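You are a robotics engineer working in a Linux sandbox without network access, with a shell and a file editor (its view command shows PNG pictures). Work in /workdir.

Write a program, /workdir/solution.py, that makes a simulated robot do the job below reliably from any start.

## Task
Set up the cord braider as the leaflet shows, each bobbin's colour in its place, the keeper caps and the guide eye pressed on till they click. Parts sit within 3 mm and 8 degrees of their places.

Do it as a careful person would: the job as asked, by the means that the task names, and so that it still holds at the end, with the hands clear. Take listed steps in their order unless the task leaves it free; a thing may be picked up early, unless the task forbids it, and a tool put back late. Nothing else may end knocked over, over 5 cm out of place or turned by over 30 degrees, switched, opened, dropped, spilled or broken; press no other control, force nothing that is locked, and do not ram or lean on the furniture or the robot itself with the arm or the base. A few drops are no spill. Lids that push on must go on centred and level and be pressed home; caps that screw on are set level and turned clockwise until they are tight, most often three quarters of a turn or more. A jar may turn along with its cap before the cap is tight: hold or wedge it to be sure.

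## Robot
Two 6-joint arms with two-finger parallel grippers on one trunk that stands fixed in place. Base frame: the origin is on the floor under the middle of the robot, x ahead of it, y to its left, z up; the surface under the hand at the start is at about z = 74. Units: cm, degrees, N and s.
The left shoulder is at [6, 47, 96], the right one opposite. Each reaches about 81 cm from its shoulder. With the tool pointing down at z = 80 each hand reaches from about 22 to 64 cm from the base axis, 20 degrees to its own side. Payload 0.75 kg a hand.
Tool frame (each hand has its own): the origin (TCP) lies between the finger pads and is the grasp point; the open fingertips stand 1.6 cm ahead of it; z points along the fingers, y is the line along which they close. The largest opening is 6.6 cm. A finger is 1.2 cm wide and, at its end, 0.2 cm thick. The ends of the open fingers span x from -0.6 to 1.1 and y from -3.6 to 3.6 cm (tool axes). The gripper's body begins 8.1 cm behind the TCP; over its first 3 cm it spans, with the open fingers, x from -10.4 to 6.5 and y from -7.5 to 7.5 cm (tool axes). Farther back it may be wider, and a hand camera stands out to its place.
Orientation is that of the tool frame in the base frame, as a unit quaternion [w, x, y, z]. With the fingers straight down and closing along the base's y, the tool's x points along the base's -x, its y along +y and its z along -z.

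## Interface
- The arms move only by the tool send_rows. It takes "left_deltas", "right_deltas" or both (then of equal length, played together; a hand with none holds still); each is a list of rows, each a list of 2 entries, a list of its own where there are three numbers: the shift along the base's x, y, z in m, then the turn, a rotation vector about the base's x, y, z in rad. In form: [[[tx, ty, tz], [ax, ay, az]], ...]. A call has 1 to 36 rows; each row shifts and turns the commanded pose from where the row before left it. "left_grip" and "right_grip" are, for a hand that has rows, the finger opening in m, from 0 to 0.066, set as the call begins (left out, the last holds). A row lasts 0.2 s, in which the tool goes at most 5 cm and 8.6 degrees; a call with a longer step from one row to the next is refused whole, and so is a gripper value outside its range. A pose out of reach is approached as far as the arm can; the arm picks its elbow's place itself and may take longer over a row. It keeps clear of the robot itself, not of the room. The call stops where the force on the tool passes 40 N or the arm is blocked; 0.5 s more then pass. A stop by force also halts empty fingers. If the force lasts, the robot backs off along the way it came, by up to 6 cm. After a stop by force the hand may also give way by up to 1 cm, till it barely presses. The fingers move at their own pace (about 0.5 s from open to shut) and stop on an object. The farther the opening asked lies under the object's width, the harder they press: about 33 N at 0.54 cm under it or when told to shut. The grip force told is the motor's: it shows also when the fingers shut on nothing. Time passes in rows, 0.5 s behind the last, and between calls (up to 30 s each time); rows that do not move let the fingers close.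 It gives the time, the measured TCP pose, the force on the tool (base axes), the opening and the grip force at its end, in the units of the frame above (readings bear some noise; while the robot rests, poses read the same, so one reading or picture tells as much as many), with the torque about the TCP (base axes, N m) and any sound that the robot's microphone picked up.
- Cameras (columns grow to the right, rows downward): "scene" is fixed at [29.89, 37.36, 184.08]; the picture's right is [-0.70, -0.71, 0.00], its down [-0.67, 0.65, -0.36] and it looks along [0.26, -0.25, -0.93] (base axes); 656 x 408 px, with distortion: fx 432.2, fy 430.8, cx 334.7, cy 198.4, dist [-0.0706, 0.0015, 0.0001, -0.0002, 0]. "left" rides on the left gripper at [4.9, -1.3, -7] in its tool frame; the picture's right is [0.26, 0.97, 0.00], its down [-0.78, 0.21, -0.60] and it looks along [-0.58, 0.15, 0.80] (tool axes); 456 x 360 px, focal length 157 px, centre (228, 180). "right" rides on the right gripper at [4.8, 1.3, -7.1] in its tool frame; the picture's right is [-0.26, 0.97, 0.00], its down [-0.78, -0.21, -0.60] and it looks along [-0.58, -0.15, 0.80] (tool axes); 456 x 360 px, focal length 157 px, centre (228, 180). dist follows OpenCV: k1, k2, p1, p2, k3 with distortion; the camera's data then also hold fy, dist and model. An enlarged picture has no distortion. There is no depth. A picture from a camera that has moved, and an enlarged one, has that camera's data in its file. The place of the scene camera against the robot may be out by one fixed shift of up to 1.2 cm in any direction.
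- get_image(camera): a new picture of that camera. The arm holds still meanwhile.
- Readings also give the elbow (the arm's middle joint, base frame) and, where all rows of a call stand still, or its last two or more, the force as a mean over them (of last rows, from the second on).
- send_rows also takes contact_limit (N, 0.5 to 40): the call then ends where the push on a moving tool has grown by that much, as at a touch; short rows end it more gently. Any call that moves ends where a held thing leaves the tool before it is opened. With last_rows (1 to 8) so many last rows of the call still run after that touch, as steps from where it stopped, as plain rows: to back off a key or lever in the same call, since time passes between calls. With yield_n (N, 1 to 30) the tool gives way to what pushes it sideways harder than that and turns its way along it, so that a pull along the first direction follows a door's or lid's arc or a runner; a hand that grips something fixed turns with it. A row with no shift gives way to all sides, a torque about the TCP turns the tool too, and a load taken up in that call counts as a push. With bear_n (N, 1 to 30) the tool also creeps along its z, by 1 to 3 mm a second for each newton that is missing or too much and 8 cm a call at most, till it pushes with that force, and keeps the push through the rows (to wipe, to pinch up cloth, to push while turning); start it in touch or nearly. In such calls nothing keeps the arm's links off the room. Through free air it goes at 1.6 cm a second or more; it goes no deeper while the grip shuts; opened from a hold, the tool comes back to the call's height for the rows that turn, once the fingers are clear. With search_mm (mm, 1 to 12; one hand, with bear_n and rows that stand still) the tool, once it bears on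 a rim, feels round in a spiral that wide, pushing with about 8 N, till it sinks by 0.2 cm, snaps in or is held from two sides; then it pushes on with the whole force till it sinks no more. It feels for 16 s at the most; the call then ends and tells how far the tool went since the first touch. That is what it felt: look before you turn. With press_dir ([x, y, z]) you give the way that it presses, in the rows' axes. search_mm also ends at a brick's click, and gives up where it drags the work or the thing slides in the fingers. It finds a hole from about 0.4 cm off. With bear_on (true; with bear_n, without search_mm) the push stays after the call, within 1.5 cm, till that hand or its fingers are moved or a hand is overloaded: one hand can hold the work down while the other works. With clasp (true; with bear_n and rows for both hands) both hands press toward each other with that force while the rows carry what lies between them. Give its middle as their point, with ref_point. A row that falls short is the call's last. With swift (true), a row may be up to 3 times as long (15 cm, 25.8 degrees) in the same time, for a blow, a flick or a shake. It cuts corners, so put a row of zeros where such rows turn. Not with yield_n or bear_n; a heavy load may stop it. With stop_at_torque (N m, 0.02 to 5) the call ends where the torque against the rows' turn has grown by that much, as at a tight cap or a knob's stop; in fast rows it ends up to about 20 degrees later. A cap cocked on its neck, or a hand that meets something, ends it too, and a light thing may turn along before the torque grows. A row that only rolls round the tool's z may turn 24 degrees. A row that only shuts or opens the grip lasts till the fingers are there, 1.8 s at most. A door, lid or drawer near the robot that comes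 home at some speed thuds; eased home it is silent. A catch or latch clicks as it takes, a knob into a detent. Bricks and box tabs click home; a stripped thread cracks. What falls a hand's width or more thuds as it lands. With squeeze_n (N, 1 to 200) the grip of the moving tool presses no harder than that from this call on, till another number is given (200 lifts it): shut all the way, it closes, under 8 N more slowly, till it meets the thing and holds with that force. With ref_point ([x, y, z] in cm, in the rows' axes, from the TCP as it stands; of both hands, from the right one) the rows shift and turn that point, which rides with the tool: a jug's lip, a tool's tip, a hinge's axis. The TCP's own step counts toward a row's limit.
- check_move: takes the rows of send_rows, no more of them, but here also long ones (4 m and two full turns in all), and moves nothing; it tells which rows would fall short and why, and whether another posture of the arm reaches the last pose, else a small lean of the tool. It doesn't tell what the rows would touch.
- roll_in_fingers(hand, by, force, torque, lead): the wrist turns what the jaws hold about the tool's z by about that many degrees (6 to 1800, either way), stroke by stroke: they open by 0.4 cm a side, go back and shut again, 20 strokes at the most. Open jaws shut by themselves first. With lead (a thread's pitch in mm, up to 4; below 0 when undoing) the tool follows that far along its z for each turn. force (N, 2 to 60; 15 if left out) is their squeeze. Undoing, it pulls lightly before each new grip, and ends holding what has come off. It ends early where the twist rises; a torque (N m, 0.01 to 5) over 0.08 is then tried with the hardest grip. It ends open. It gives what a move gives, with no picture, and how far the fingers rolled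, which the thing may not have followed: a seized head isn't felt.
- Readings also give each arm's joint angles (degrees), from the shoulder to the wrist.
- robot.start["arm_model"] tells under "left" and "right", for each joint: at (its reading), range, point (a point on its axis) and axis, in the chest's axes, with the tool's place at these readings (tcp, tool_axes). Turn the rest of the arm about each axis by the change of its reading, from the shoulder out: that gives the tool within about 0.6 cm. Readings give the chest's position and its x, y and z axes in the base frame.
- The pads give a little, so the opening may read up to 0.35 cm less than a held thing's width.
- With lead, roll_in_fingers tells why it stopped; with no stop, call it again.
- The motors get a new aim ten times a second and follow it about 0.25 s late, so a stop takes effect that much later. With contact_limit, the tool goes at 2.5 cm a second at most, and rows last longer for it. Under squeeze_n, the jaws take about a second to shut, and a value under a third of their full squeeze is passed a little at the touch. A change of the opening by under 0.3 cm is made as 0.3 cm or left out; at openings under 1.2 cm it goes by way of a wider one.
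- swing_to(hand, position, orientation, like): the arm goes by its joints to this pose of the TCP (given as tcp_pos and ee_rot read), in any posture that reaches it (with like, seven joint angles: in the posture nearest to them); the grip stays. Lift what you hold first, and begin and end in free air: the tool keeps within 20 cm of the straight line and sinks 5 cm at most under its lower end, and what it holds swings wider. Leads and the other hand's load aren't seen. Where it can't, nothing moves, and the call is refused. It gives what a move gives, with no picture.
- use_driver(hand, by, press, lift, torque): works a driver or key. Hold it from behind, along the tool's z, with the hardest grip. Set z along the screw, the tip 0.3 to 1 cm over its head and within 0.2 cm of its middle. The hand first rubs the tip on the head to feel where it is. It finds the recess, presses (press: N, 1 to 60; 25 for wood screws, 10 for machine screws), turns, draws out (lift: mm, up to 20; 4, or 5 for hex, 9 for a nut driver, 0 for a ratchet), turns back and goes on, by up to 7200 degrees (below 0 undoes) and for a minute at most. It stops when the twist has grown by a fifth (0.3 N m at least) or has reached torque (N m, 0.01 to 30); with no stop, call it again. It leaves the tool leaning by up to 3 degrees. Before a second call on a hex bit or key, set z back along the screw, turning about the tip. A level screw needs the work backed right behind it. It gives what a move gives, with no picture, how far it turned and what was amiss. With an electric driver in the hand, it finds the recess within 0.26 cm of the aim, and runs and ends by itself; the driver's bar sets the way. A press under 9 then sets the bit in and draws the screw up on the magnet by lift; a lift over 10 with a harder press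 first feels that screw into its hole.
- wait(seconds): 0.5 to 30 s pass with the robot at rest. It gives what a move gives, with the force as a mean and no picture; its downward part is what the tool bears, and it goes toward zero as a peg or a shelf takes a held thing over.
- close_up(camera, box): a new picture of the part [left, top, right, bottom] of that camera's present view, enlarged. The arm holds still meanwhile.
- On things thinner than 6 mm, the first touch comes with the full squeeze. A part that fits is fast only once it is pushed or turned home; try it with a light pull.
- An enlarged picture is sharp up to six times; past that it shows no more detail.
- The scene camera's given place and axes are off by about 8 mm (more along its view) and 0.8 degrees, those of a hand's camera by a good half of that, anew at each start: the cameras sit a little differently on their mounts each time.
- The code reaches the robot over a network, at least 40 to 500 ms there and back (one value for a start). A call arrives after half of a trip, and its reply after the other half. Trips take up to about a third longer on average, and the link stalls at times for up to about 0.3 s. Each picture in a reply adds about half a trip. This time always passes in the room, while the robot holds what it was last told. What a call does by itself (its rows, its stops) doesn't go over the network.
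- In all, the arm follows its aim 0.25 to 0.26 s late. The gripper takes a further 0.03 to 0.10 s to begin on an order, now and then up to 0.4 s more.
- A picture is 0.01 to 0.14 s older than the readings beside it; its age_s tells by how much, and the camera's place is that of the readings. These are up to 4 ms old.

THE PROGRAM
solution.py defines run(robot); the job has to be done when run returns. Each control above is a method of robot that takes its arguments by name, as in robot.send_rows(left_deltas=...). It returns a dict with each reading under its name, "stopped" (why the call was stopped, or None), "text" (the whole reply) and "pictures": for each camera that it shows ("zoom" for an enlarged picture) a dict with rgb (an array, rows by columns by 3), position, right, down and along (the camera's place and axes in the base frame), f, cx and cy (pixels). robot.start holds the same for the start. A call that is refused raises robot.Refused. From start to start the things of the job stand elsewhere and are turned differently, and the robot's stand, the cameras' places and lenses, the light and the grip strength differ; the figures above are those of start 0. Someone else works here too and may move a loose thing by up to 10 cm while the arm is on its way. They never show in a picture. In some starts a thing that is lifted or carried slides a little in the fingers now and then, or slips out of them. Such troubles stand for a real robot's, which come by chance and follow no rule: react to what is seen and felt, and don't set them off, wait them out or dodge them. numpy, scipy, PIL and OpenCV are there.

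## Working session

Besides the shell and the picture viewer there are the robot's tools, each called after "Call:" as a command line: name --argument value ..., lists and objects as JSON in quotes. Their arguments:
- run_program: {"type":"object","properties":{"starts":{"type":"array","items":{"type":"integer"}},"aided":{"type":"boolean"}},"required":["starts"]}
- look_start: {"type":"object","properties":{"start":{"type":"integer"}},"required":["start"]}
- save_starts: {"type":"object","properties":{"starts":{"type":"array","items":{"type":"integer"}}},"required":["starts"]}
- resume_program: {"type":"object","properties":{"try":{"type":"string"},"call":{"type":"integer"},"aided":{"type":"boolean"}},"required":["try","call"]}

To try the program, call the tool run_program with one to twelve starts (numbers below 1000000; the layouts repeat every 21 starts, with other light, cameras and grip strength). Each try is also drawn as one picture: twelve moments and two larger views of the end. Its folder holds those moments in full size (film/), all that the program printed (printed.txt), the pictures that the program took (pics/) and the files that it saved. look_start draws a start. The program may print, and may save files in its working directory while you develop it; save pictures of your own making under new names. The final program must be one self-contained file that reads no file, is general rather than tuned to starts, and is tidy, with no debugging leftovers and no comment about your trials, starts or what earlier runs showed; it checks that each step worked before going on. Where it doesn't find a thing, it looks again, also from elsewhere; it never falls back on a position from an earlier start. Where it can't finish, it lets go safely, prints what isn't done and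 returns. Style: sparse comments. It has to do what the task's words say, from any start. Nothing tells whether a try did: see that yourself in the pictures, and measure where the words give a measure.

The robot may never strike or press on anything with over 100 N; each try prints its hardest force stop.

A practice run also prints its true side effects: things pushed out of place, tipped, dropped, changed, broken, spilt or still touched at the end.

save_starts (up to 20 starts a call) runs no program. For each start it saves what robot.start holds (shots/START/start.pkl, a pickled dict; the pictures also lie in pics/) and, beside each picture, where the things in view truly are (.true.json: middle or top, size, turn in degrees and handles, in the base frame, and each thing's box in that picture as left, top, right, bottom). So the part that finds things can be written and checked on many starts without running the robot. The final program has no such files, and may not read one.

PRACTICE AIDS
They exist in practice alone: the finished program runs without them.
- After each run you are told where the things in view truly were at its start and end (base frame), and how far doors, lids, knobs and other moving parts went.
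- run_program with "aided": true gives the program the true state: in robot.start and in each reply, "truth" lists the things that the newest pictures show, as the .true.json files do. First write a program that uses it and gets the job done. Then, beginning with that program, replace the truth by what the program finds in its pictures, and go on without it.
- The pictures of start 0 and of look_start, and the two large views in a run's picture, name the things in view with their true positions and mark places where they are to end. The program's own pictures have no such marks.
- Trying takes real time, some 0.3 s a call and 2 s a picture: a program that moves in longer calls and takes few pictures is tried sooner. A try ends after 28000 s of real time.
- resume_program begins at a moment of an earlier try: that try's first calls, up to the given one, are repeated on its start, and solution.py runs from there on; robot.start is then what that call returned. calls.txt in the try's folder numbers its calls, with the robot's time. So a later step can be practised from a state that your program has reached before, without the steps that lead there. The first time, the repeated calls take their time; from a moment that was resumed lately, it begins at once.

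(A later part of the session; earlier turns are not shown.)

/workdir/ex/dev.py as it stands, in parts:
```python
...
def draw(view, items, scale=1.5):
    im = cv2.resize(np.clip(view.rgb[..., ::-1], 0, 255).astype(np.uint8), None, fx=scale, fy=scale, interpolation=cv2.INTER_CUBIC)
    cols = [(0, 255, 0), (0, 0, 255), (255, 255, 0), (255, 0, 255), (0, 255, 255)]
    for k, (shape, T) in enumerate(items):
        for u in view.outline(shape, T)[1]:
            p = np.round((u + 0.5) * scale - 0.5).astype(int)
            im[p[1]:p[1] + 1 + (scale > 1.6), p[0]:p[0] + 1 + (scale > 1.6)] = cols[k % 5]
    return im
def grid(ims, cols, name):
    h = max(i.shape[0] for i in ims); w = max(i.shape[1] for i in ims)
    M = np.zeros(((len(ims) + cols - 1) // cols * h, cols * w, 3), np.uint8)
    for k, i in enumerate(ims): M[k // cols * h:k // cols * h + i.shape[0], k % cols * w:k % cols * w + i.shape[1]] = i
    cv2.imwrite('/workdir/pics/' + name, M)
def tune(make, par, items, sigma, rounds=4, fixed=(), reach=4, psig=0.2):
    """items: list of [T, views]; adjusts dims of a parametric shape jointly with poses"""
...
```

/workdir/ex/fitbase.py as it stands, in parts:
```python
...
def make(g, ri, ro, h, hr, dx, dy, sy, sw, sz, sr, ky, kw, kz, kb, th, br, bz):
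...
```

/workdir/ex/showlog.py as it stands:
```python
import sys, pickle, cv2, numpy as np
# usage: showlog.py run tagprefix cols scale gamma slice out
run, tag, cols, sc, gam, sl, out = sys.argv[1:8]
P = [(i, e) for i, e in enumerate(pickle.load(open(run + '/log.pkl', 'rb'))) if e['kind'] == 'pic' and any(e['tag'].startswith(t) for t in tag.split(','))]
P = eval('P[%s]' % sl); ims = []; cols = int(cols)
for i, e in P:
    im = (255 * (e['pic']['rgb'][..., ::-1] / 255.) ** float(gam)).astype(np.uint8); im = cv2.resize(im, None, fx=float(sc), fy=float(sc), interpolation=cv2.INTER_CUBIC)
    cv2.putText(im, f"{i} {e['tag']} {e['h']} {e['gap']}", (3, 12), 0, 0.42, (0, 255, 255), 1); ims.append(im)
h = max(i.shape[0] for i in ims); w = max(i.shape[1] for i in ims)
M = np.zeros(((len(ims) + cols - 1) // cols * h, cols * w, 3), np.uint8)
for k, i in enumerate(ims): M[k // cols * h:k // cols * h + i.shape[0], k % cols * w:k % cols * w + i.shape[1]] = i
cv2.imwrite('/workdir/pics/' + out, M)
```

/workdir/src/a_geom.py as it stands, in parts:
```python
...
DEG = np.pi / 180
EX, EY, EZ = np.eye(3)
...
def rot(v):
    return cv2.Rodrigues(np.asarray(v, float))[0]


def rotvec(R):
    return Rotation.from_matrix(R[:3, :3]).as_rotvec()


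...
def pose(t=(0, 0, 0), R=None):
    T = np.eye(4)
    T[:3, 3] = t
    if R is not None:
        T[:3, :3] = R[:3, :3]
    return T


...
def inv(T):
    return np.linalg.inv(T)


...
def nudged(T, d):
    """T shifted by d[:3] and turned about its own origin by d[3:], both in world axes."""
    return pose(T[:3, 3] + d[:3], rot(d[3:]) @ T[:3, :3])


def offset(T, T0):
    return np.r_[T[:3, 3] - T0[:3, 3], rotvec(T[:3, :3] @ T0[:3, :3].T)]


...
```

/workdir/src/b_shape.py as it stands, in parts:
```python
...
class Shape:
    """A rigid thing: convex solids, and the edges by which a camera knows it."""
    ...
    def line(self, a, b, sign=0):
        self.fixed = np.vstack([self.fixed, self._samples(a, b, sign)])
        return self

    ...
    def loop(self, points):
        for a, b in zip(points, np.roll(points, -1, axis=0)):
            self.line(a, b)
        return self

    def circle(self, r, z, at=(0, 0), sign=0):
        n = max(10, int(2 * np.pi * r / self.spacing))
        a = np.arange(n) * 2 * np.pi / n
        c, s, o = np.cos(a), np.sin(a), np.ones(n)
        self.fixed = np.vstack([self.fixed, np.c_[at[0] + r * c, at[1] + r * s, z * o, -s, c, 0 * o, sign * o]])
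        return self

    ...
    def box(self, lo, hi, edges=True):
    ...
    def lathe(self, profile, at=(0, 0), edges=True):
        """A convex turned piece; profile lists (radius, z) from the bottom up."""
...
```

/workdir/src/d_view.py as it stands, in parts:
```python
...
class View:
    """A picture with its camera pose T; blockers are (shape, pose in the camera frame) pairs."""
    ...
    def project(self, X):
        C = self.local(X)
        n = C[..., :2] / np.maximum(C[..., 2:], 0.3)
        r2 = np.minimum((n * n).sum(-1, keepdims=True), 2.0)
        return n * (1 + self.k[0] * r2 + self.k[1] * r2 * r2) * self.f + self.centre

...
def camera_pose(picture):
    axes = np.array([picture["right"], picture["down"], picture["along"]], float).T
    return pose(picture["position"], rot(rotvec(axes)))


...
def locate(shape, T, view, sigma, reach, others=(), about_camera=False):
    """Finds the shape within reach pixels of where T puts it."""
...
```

Call:
run_program --starts '[16]' --aided true

```text
start 16: the program ran to its end; ended at 228 s after 97 calls; force stops 0; side effects: none; picture: runs/007_start16/film.png
truly, at the start (base frame, cm): bobbin carrier middle [34.9, 30.3, 78.7], turned -66.0 degrees; red cord bobbin middle [37.7, -20.6, 76.6], turned 129.0 degrees; bobbin carrier middle [39.1, 19.3, 78.7], turned 172.0 degrees; gold cord bobbin middle [33.1, -5.1, 76.6], turned -79.0 degrees; bobbin carrier middle [57.2, 14.4, 78.7], turned -1.0 degrees; red cord bobbin middle [63.3, -8.7, 76.6], turned -72.0 degrees; bobbin carrier middle [58.5, 4.0, 78.7], turned 48.0 degrees; blue cord bobbin middle [34.6, -27.2, 76.6], turned -102.0 degrees; guide arch middle [60.7, 30.2, 81.4], turned -97.0 degrees; hand crank middle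 [59.1, -35.8, 78.5], turned -77.0 degrees; keeper cap middle [46.5, -36.7, 74.7], turned 110.0 degrees; keeper cap middle [63.6, -17.2, 74.7], turned -140.0 degrees; keeper cap middle [40.5, -36.0, 74.7], turned -53.0 degrees; keeper cap middle [58.8, -23.3, 74.7], turned 178.0 degrees; ceramic guide eye middle [32.7, -12.1, 74.9], turned 86.0 degrees; carrier holder middle [45.2, 29.0, 75.1], turned -90.0 degrees
truly, at the end (base frame, cm): bobbin carrier middle [34.9, 30.3, 78.7], turned -66.0 degrees; red cord bobbin middle [37.7, -20.6, 76.6], turned 129.0 degrees; bobbin carrier middle [39.1, 19.3, 78.7], turned 172.0 degrees; gold cord bobbin middle [33.1, -5.1, 76.6], turned -79.0 degrees; bobbin carrier middle [57.2, 14.4, 78.7], turned -1.0 degrees; red cord bobbin middle [63.3, -8.7, 76.6], turned -72.0 degrees; bobbin carrier middle [58.5, 4.0, 78.7], turned 48.0 degrees; blue cord bobbin middle [34.6, -27.2, 76.6], turned -102.0 degrees; guide arch middle [60.7, 30.2, 81.4], turned -97.0 degrees; hand crank middle [59.1, -35.8, 78.5], turned -77.0 degrees; keeper cap middle [46.5, -36.7, 74.7], turned 110.0 degrees; keeper cap middle [63.6, -17.2, 74.7], turned -140.0 degrees; keeper cap middle [40.5, -36.0, 74.7], turned -53.0 degrees; keeper cap middle [58.8, -23.3, 74.7], turned 178.0 degrees; ceramic guide eye middle [32.7, -12.1, 74.9], turned 86.0 degrees
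```

```bash
cd /workdir && R=$(ls -d runs/007*) && python3 ex/showlog.py $R hand,keeper,ceramic,gold 4 1 0.7 : a.png; python3 ex/showlog.py $R finger 2 1.6 0.5 '0:2]+P[8:10' b.png
```

```text
(no output)
```

View /workdir/pics/a.png

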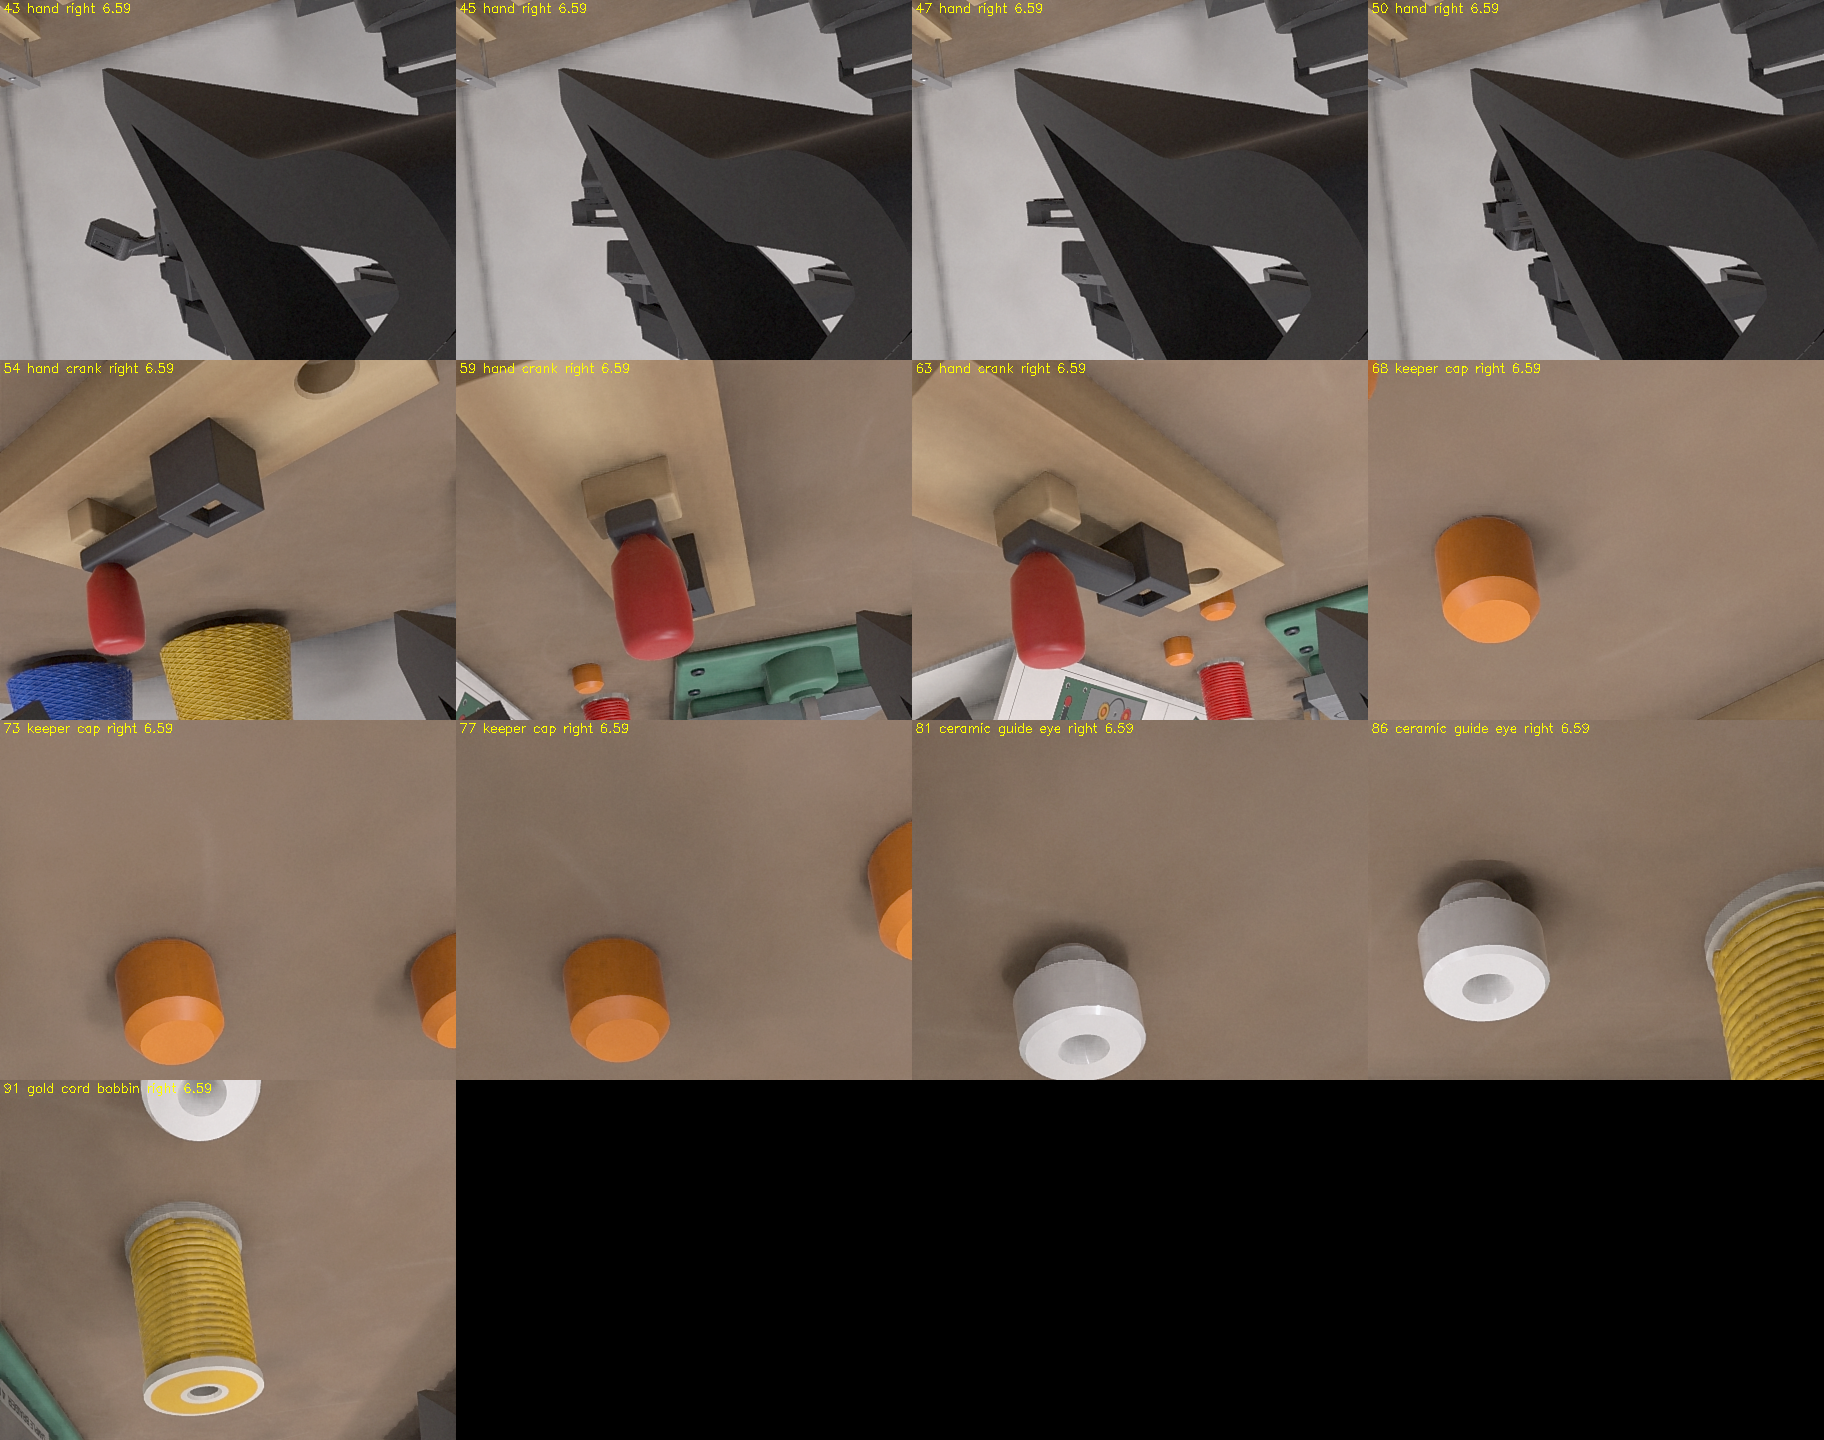

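View /workdir/pics/b.png

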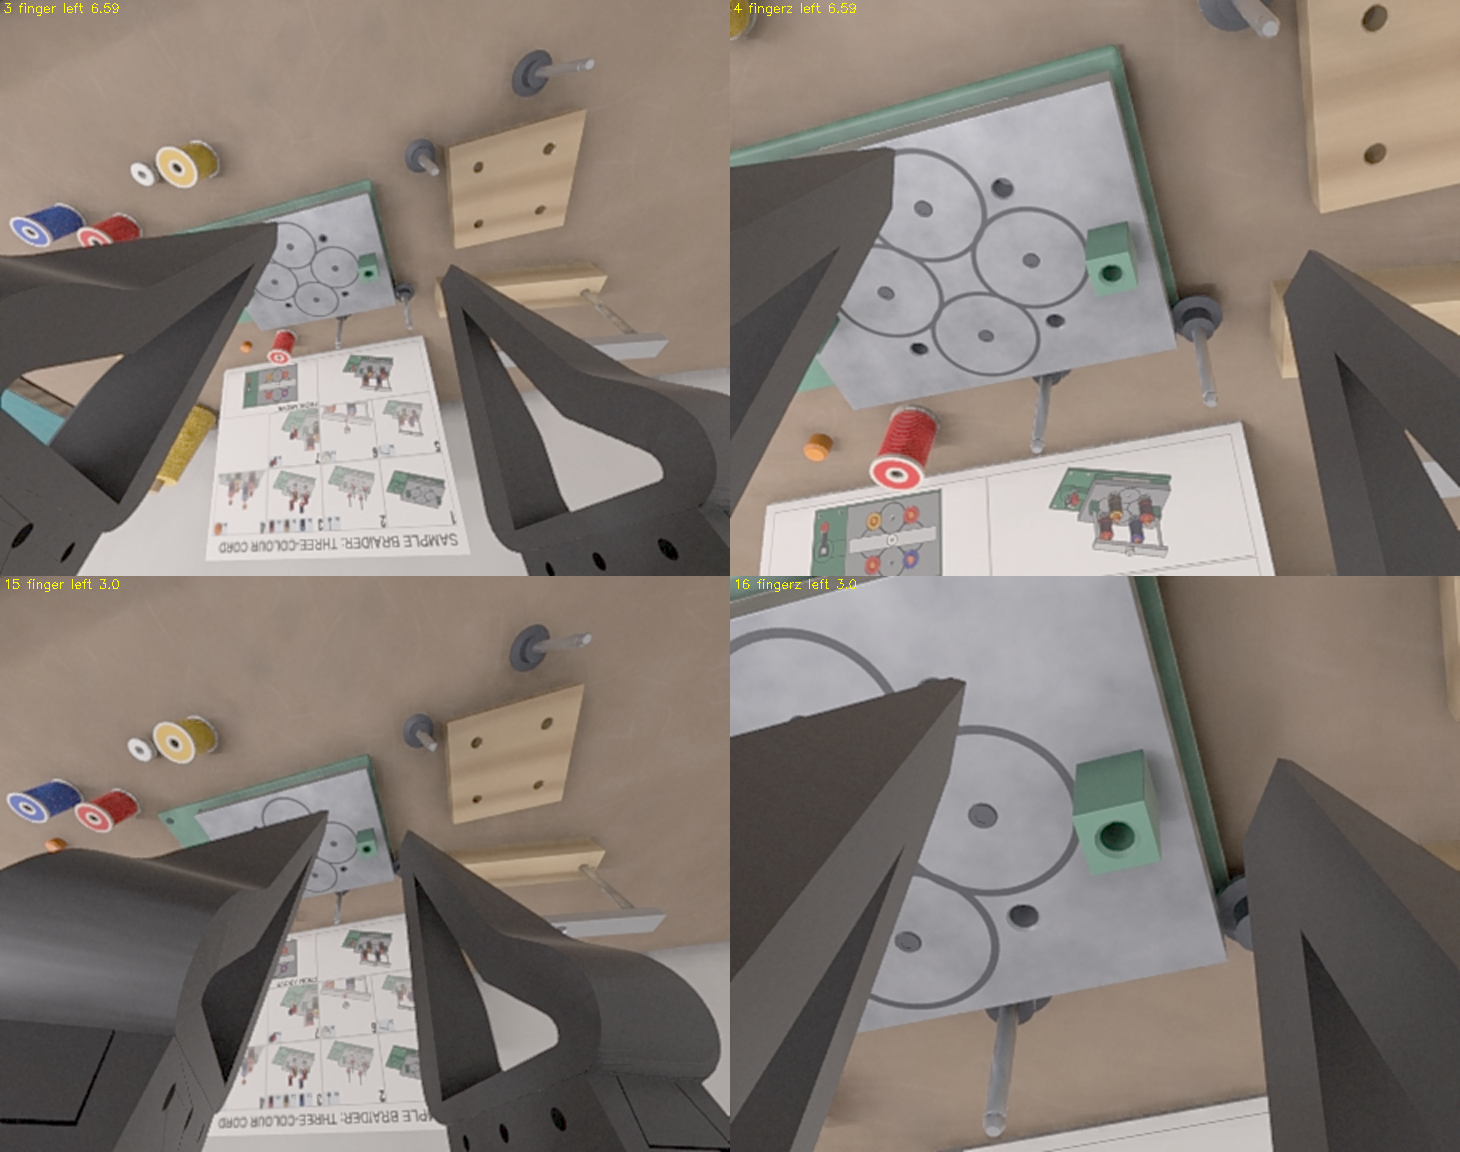

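```bash
cd /workdir && cat > ex/fing.py <<'EOF'
exec(open('/workdir/ex/dev.py').read())
from scipy.optimize import least_squares
L = pickle.load(open('runs/007_start16/log.pkl', 'rb'))
O = {3: (0, 0), 4: (730, 0), 15: (0, 576), 16: (730, 576)}
V = {k: View(L[k]['pic']) for k in O}
M = inv(L[3]['T']) @ V[3].T; print(M)
obs = dict(a=[(3,-1,277,224),(3,1,450,265),(4,-1,894,148),(4,1,1311,250),(16,-1,965,681),(16,1,1281,759)],
 b=[(4,-1,892,207),(4,1,1285,291),(16,-1,950,752),(16,1,1246,845)], c=[(4,-1,840,246),(4,1,1336,352),(16,-1,906,843),(16,1,1303,930)],
 d=[(3,-1,120,502),(3,1,515,528),(15,-1,226,1084),(15,1,443,1097)], e=[(3,-1,112,533),(3,1,497,546),(15,-1,215,1113),(15,1,446,1117)],
 f=[(15,-1,240,890),(15,1,512,935),(3,-1,160,290),(3,1,585,370)], g=[(15,-1,150,851),(3,-1,15,258)], i=[(3,-1,68,552),(3,1,600,560),(15,-1,190,1128),(15,1,503,1132)],
 j=[(15,1,600,1035),(3,1,716,465),(15,-1,175,1030)], k=[(15,1,720,1050),(15,1,720,1050)], l=[(15,1,640,953),(15,-1,60,848)])
names = list(obs)
def res(x):
    out = []
    for n, name in enumerate(names):
        P = x[6 + 3 * n:9 + 3 * n]
        for k, sg, u, v in obs[name]:
            V[k].T = nudged(M, x[:6] * [1, 1, 1, DEG, DEG, DEG])
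            out += list((V[k].project([P[0], sg * (P[1] + L[k]['gap'] / 2), P[2]]) - ((np.array([u, v]) - O[k] + .5) / 1.6 - .5)) * (1 if name in 'abcd' else 0.2))
    return np.r_[out, x[:3] / .4, x[3:6] / .4, (x[6] + x[9]) / .01, x[7] / .02, x[10] / .02, (x[8] - 1.6) / .01, (x[11] - 1.6) / .01, (x[6::3] - 1) / 3]
x = least_squares(res, np.r_[np.zeros(6), np.tile([0.5, 0.5, -2], len(names))]).x
print('mount', x[:6]); print(res(x)[:40].round(1))
for n, name in enumerate(names): print(name, x[6 + 3 * n:9 + 3 * n])
EOF
python3 ex/fing.py
cat > ex/fitparts.py <<'EOF'
exec(open('/workdir/ex/dev.py').read())
L = pickle.load(open('runs/007_start16/log.pkl', 'rb')); truth = L[3]['truth']; st = pickle.load(open('shots/16/start.pkl', 'rb'))
T = {}
for t in json.load(open('shots/16/pics/000_scene.true.json'))['things']: T.setdefault(t['name'], t)
def cap(r, h, rt, H): return Shape(0.1).lathe([(r, 0), (r, h), (rt, H)])
def eye(rs, z0, r, h, rt, H, rb): return Shape(0.1).lathe([(rs, 0), (rs, z0)]).lathe([(r, z0), (r, h), (rt, H)]).circle(rb, H)
def bobbin(r, t, rc, H, r1, r2, r3): return Shape(0.15).lathe([(r, 0), (r, t)]).lathe([(rc, t), (rc, H - t)]).lathe([(r, H - t), (r, H)]).circle(r1, H).circle(r2, H).circle(r3, H)
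def crank(w, h, hw, aw, a0, ax, kx, k0, k1, k2, k3, z1, z2, H):
    s = Shape(0.12).box((-w, -w, 0), (w, w, h)).loop([(hw, hw, h), (hw, -hw, h), (-hw, -hw, h), (-hw, hw, h)])
    return s.box((w, -aw, a0), (ax, aw, h)).lathe([(k0, h), (k1, z1), (k2, z2), (k3, H)], (kx, 0))
def carrier(rp, z1, rf, z2, rc, z3, rs, z4, rb, z5, rt, H):
    return Shape(0.12).lathe([(rp, 0.2), (rp, z1)]).lathe([(rf, z1), (rf, z2)]).lathe([(rc, z2), (rc, z3)]).lathe([(rs, z3), (rs, z4)]).lathe([(rb, z5), (rt, H)])
ims = []
def go(make, par, name, fixed, pics, P0, free_tilt=0.03):
    S = make(**par); items = []
    for e in pics:
        v = View(e['pic'])
        if e['cam'] != 'scene':
            c = v.T[:3, 3]; v.T = nudged(v.T, np.zeros(6))
        f = max((locate(S, pose(v.T[:3, 3] + (P0[:3, 3] - v.T[:3, 3]) * k, P0), v, [2, 2, 2, .04, .04, .04], 130, about_camera=True) for k in (0.9, 0.95, 1, 1.05, 1.1)), key=lambda f: f.share)
        items.append([f.T, [v]])
    par = tune(make, par, items, [2, 2, 2, .04, .04, .04], fixed=fixed, reach=6, rounds=8, psig=0.05)
    ims.extend(draw(v[0], [(make(**par), P)], 1) for P, v in items[:3])
def pics(n): return [e for e in L if e['kind'] == 'pic' and e['tag'].endswith(n)]
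def at(n, dz): return pose(np.array(T[n]['centre']) - [0, 0, dz], rot(T[n]['yaw'] * DEG * EZ))
go(cap, dict(r=.95, h=1.15, rt=.68, H=1.5), 'cap', ('r',), pics('keeper cap'), at('keeper cap', .75))
go(eye, dict(rs=.72, z0=.8, r=1.18, h=1.7, rt=1.08, H=1.8, rb=.48), 'eye', ('H', 'r'), pics('guide eye'), at('ceramic guide eye', .9))
go(bobbin, dict(r=1.95, t=.28, rc=1.8, H=5.2, r1=1.7, r2=.8, r3=.52), 'bobbin', ('H',), pics('gold cord bobbin'), at('gold cord bobbin', 2.6))
go(crank, dict(w=1.2, h=2.0, hw=.55, aw=.7, a0=1.3, ax=5.6, kx=4.8, k0=.6, k1=.95, k2=.95, k3=.75, z1=3, z2=4.7, H=5), 'crank', ('w',), pics('hand crank'), at('hand crank', 2.5) @ pose((-2.3, 0, 0)))
L4 = pickle.load(open('runs/004_start7/log.pkl', 'rb'))
go(carrier, dict(rp=.47, z1=1.5, rf=1.7, z2=1.8, rc=1., z3=3.1, rs=.4, z4=8.9, rb=.42, z5=9.15, rt=.28, H=9.5), 'carrier', ('rf', 'H'), [e for e in L4 if e['kind'] == 'pic' and e['tag'] == 'carrier'][:2] + [e for e in L4 if e['kind'] == 'pic' and e['tag'] == 'cal'][3:4], pose((50.3, 27, 74)))
grid(ims, 4, 'a.png')
EOF
python3 ex/fitparts.py
```

```text
[[ 0.259 -0.775 -0.577  4.767]
 [ 0.966  0.209  0.154 -1.202]
 [ 0.001 -0.597  0.802 -6.983]
 [ 0.     0.     0.     1.   ]]
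mount [-0.246 -0.168  0.161 -0.443 -0.074 -0.337]
[ 0.6 -1.6  0.5 -0.6  0.4  0.1 -0.9  0.2  0.1  0.2  0.2  0.1 -0.4 -3.4  0.1  1.2 -0.7  8.1  1.4 -6.7  0.1 -0.8 -0.6  0.3  0.1  0.3  0.5  0.  -0.5 -0.  -0.2 -1.1  0.3  0.3 -0.1  0.6 -0.  -0.4  0.9
  0.2]
a [0.443 0.019 1.599]
b [-0.443  0.011  1.601]
c [-0.169  0.183 -0.199]
d [-2.102  0.725 -5.508]
e [-2.973  0.921 -5.736]
f [ 1.265  0.888 -3.633]
g [ 1.374  2.565 -3.49 ]
i [-0.515  0.605 -6.232]
j [ 1.792  0.846 -5.76 ]
k [ 1.     4.765 -5.241]
l [ 1.946  2.967 -4.23 ]
share 0.973 {'h': '1.159±0.006', 'rt': '0.708±0.003', 'H': '1.476±0.006'}
share 0.86 {'rs': '0.654±0.007', 'z0': '0.796±0.005', 'h': '1.673±0.005', 'rt': '1.132±0.004', 'rb': '0.485±0.004'}
share 0.925 {'r': '1.895±0.006', 't': '0.306±0.006', 'rc': '1.756±0.006', 'r1': '1.894±0.007', 'r2': '0.764±0.007', 'r3': '0.501±0.010'}
share 0.769 {'h': '1.972±0.008', 'hw': '0.546±0.006', 'aw': '0.656±0.003', 'a0': '1.295±0.009', 'ax': '5.586±0.015', 'kx': '4.849±0.012', 'k0': '0.550±0.010', 'k1': '0.957±0.005', 'k2': '0.922±0.005', 'k3': '0.807±0.006', 'z1': '2.927±0.017', 'z2': '4.895±0.015', 'H': '5.029±0.015'}
share 0.846 {'rp': '0.457±0.007', 'z1': '1.611±0.014', 'z2': '1.899±0.013', 'rc': '1.005±0.004', 'z3': '3.198±0.013', 'rs': '0.396±0.003', 'z4': '8.888±0.018', 'rb': '0.385±0.025', 'z5': '8.898±0.020', 'rt': '0.296±0.024'}
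```

View /workdir/pics/a.png

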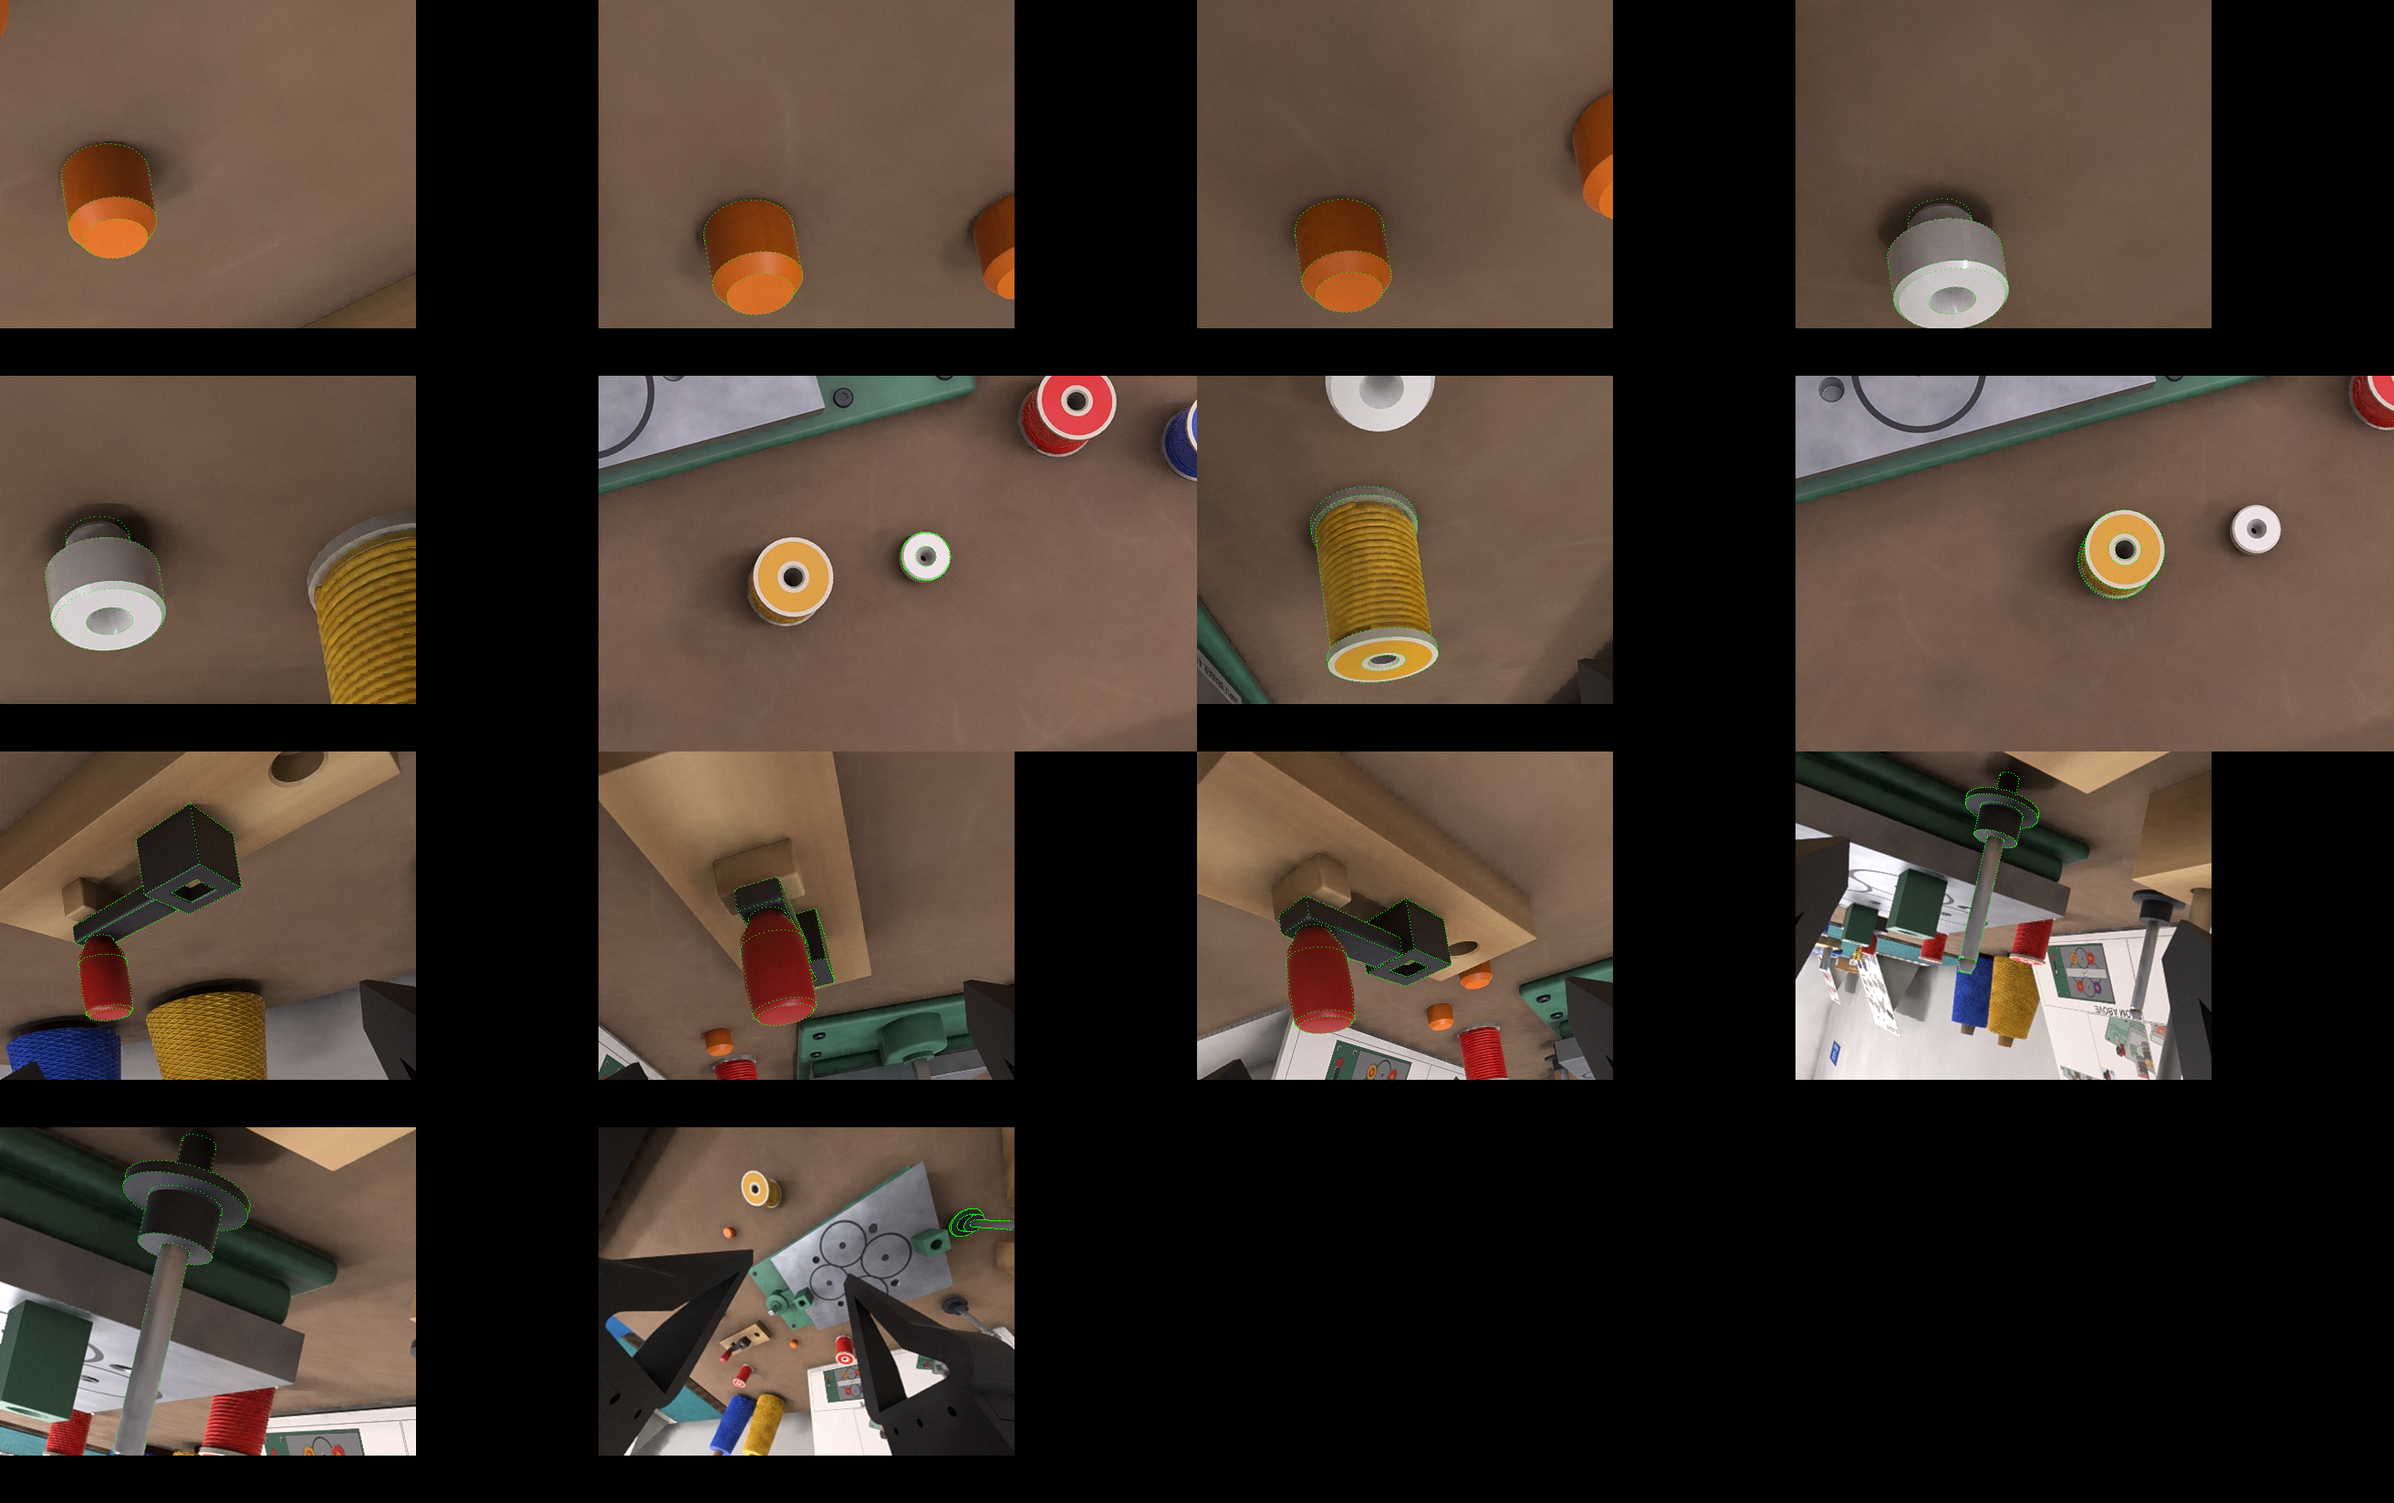

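```bash
cd /workdir
cat > ex/fing2.py <<'EOF'
exec(open('/workdir/ex/dev.py').read())
def quat(q): return Rotation.from_quat([q[1], q[2], q[3], q[0]]).as_matrix()
def make(xa, xb, ex, es, t0, tx, gx, gs, gap=6.6):
    s = Shape(0.1)
    for sg in (1, -1):
        P = lambda x, o, z: np.array([x, sg * (gap / 2 + o), z])
        a, b, e, t, g = P(xa, 0, 1.6), P(xb, 0, 1.6), P(ex, es, -4.0), P(tx, t0, 1.6), P(gx, gs, -3.0)
        s.line(a, b).line(b + .03 * (e - b), e).line(t + .05 * (g - t), g)
    return s
par = dict(xa=0.95, xb=0.06, ex=-1.9, es=0.7, t0=0.15, tx=0.95, gx=1.8, gs=2.35)
items = []; Ms = {'left': [], 'right': []}
for s in range(20):
    st = pickle.load(open(f'shots/{s}/start.pkl', 'rb'))
    for h in Ms: Ms[h].append(inv(pose(st[h + '_tcp_pos'], quat(st[h + '_ee_rot']))) @ camera_pose(st['pictures'][h]))
M = {h: pose(np.median([m[:3, 3] for m in v], 0), rot(np.median([rotvec(m) for m in v], 0))) for h, v in Ms.items()}
print(M)
S = make(**par); sig = [.4, .4, .4, .006, .006, .006]
pics = [(h, pickle.load(open(f'shots/{s}/start.pkl', 'rb'))['pictures'][h]) for s in range(20) for h in Ms]
pics += [(e['h'], e['pic']) for e in pickle.load(open('runs/007_start16/log.pkl', 'rb')) if e['kind'] == 'pic' and e['tag'] == 'fingerz' and e['gap'] > 6.5]
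for h, p in pics:
    v = View(p, M[h]); f = max((locate(S, pose((0, 0, z)), v, sig, int(p['f'] * .16)) for z in (-.5, 0, .5)), key=lambda f: f.share); items.append([f.T, [v]])
for k in range(3):
    par = tune(make, par, items, sig, fixed=('xa', 'tx'), reach=4, psig=0.1, rounds=3)
    o = np.array([offset(T, np.eye(4)) for T, _ in items]) / [1, 1, 1, DEG, DEG, DEG]
    print(o[:40:2].mean(0), o[1:40:2].mean(0), o[:40].std(0))
print(o[-2:], o[32:34])
grid([draw(v[0], [(make(**par), T)], 1.3) for T, v in items[-2:]], 2, 'a.png')
EOF
python3 ex/fing2.py
```

```text
{'left': array([[ 0.256, -0.776, -0.576,  4.846],
       [ 0.967,  0.206,  0.152, -1.249],
       [ 0.   , -0.596,  0.803, -6.983],
       [ 0.   ,  0.   ,  0.   ,  1.   ]]), 'right': array([[-0.256, -0.776, -0.577,  4.783],
       [ 0.967, -0.206, -0.153,  1.275],
       [-0.   , -0.597,  0.803, -7.097],
       [ 0.   ,  0.   ,  0.   ,  1.   ]])}
share 0.966 {'xb': '0.033±0.014', 'ex': '-2.096±0.027', 'es': '0.637±0.015', 't0': '0.295±0.042', 'gx': '1.900±0.016', 'gs': '2.361±0.054'}
[-0.162  0.049 -0.049  0.397  0.362  0.01 ] [-0.15   0.085 -0.166 -0.184  0.415  0.038] [0.361 0.271 0.403 0.441 0.291 0.536]
share 0.965 {'xb': '0.031±0.014', 'ex': '-2.060±0.027', 'es': '0.615±0.016', 't0': '0.293±0.042', 'gx': '1.912±0.016', 'gs': '2.319±0.053'}
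[-0.158  0.045 -0.067  0.319  0.345 -0.017] [-0.146  0.09  -0.184 -0.086  0.405  0.084] [0.36  0.271 0.401 0.388 0.29  0.54 ]
share 0.966 {'xb': '0.031±0.014', 'ex': '-2.025±0.027', 'es': '0.596±0.016', 't0': '0.293±0.042', 'gx': '1.920±0.016', 'gs': '2.288±0.053'}
[-0.158  0.041 -0.066  0.238  0.323 -0.058] [-0.147  0.093 -0.183 -0.009  0.385  0.121] [0.36  0.27  0.401 0.346 0.288 0.54 ]
[[ 0.015 -0.237 -0.659  0.664  0.76   0.472]
 [-0.357 -0.02  -0.455  0.563  0.352  1.529]] [[-0.256  0.013 -0.165  0.276  0.566  0.131]
 [-0.534 -0.348  0.084 -0.156  0.329 -0.375]]
```

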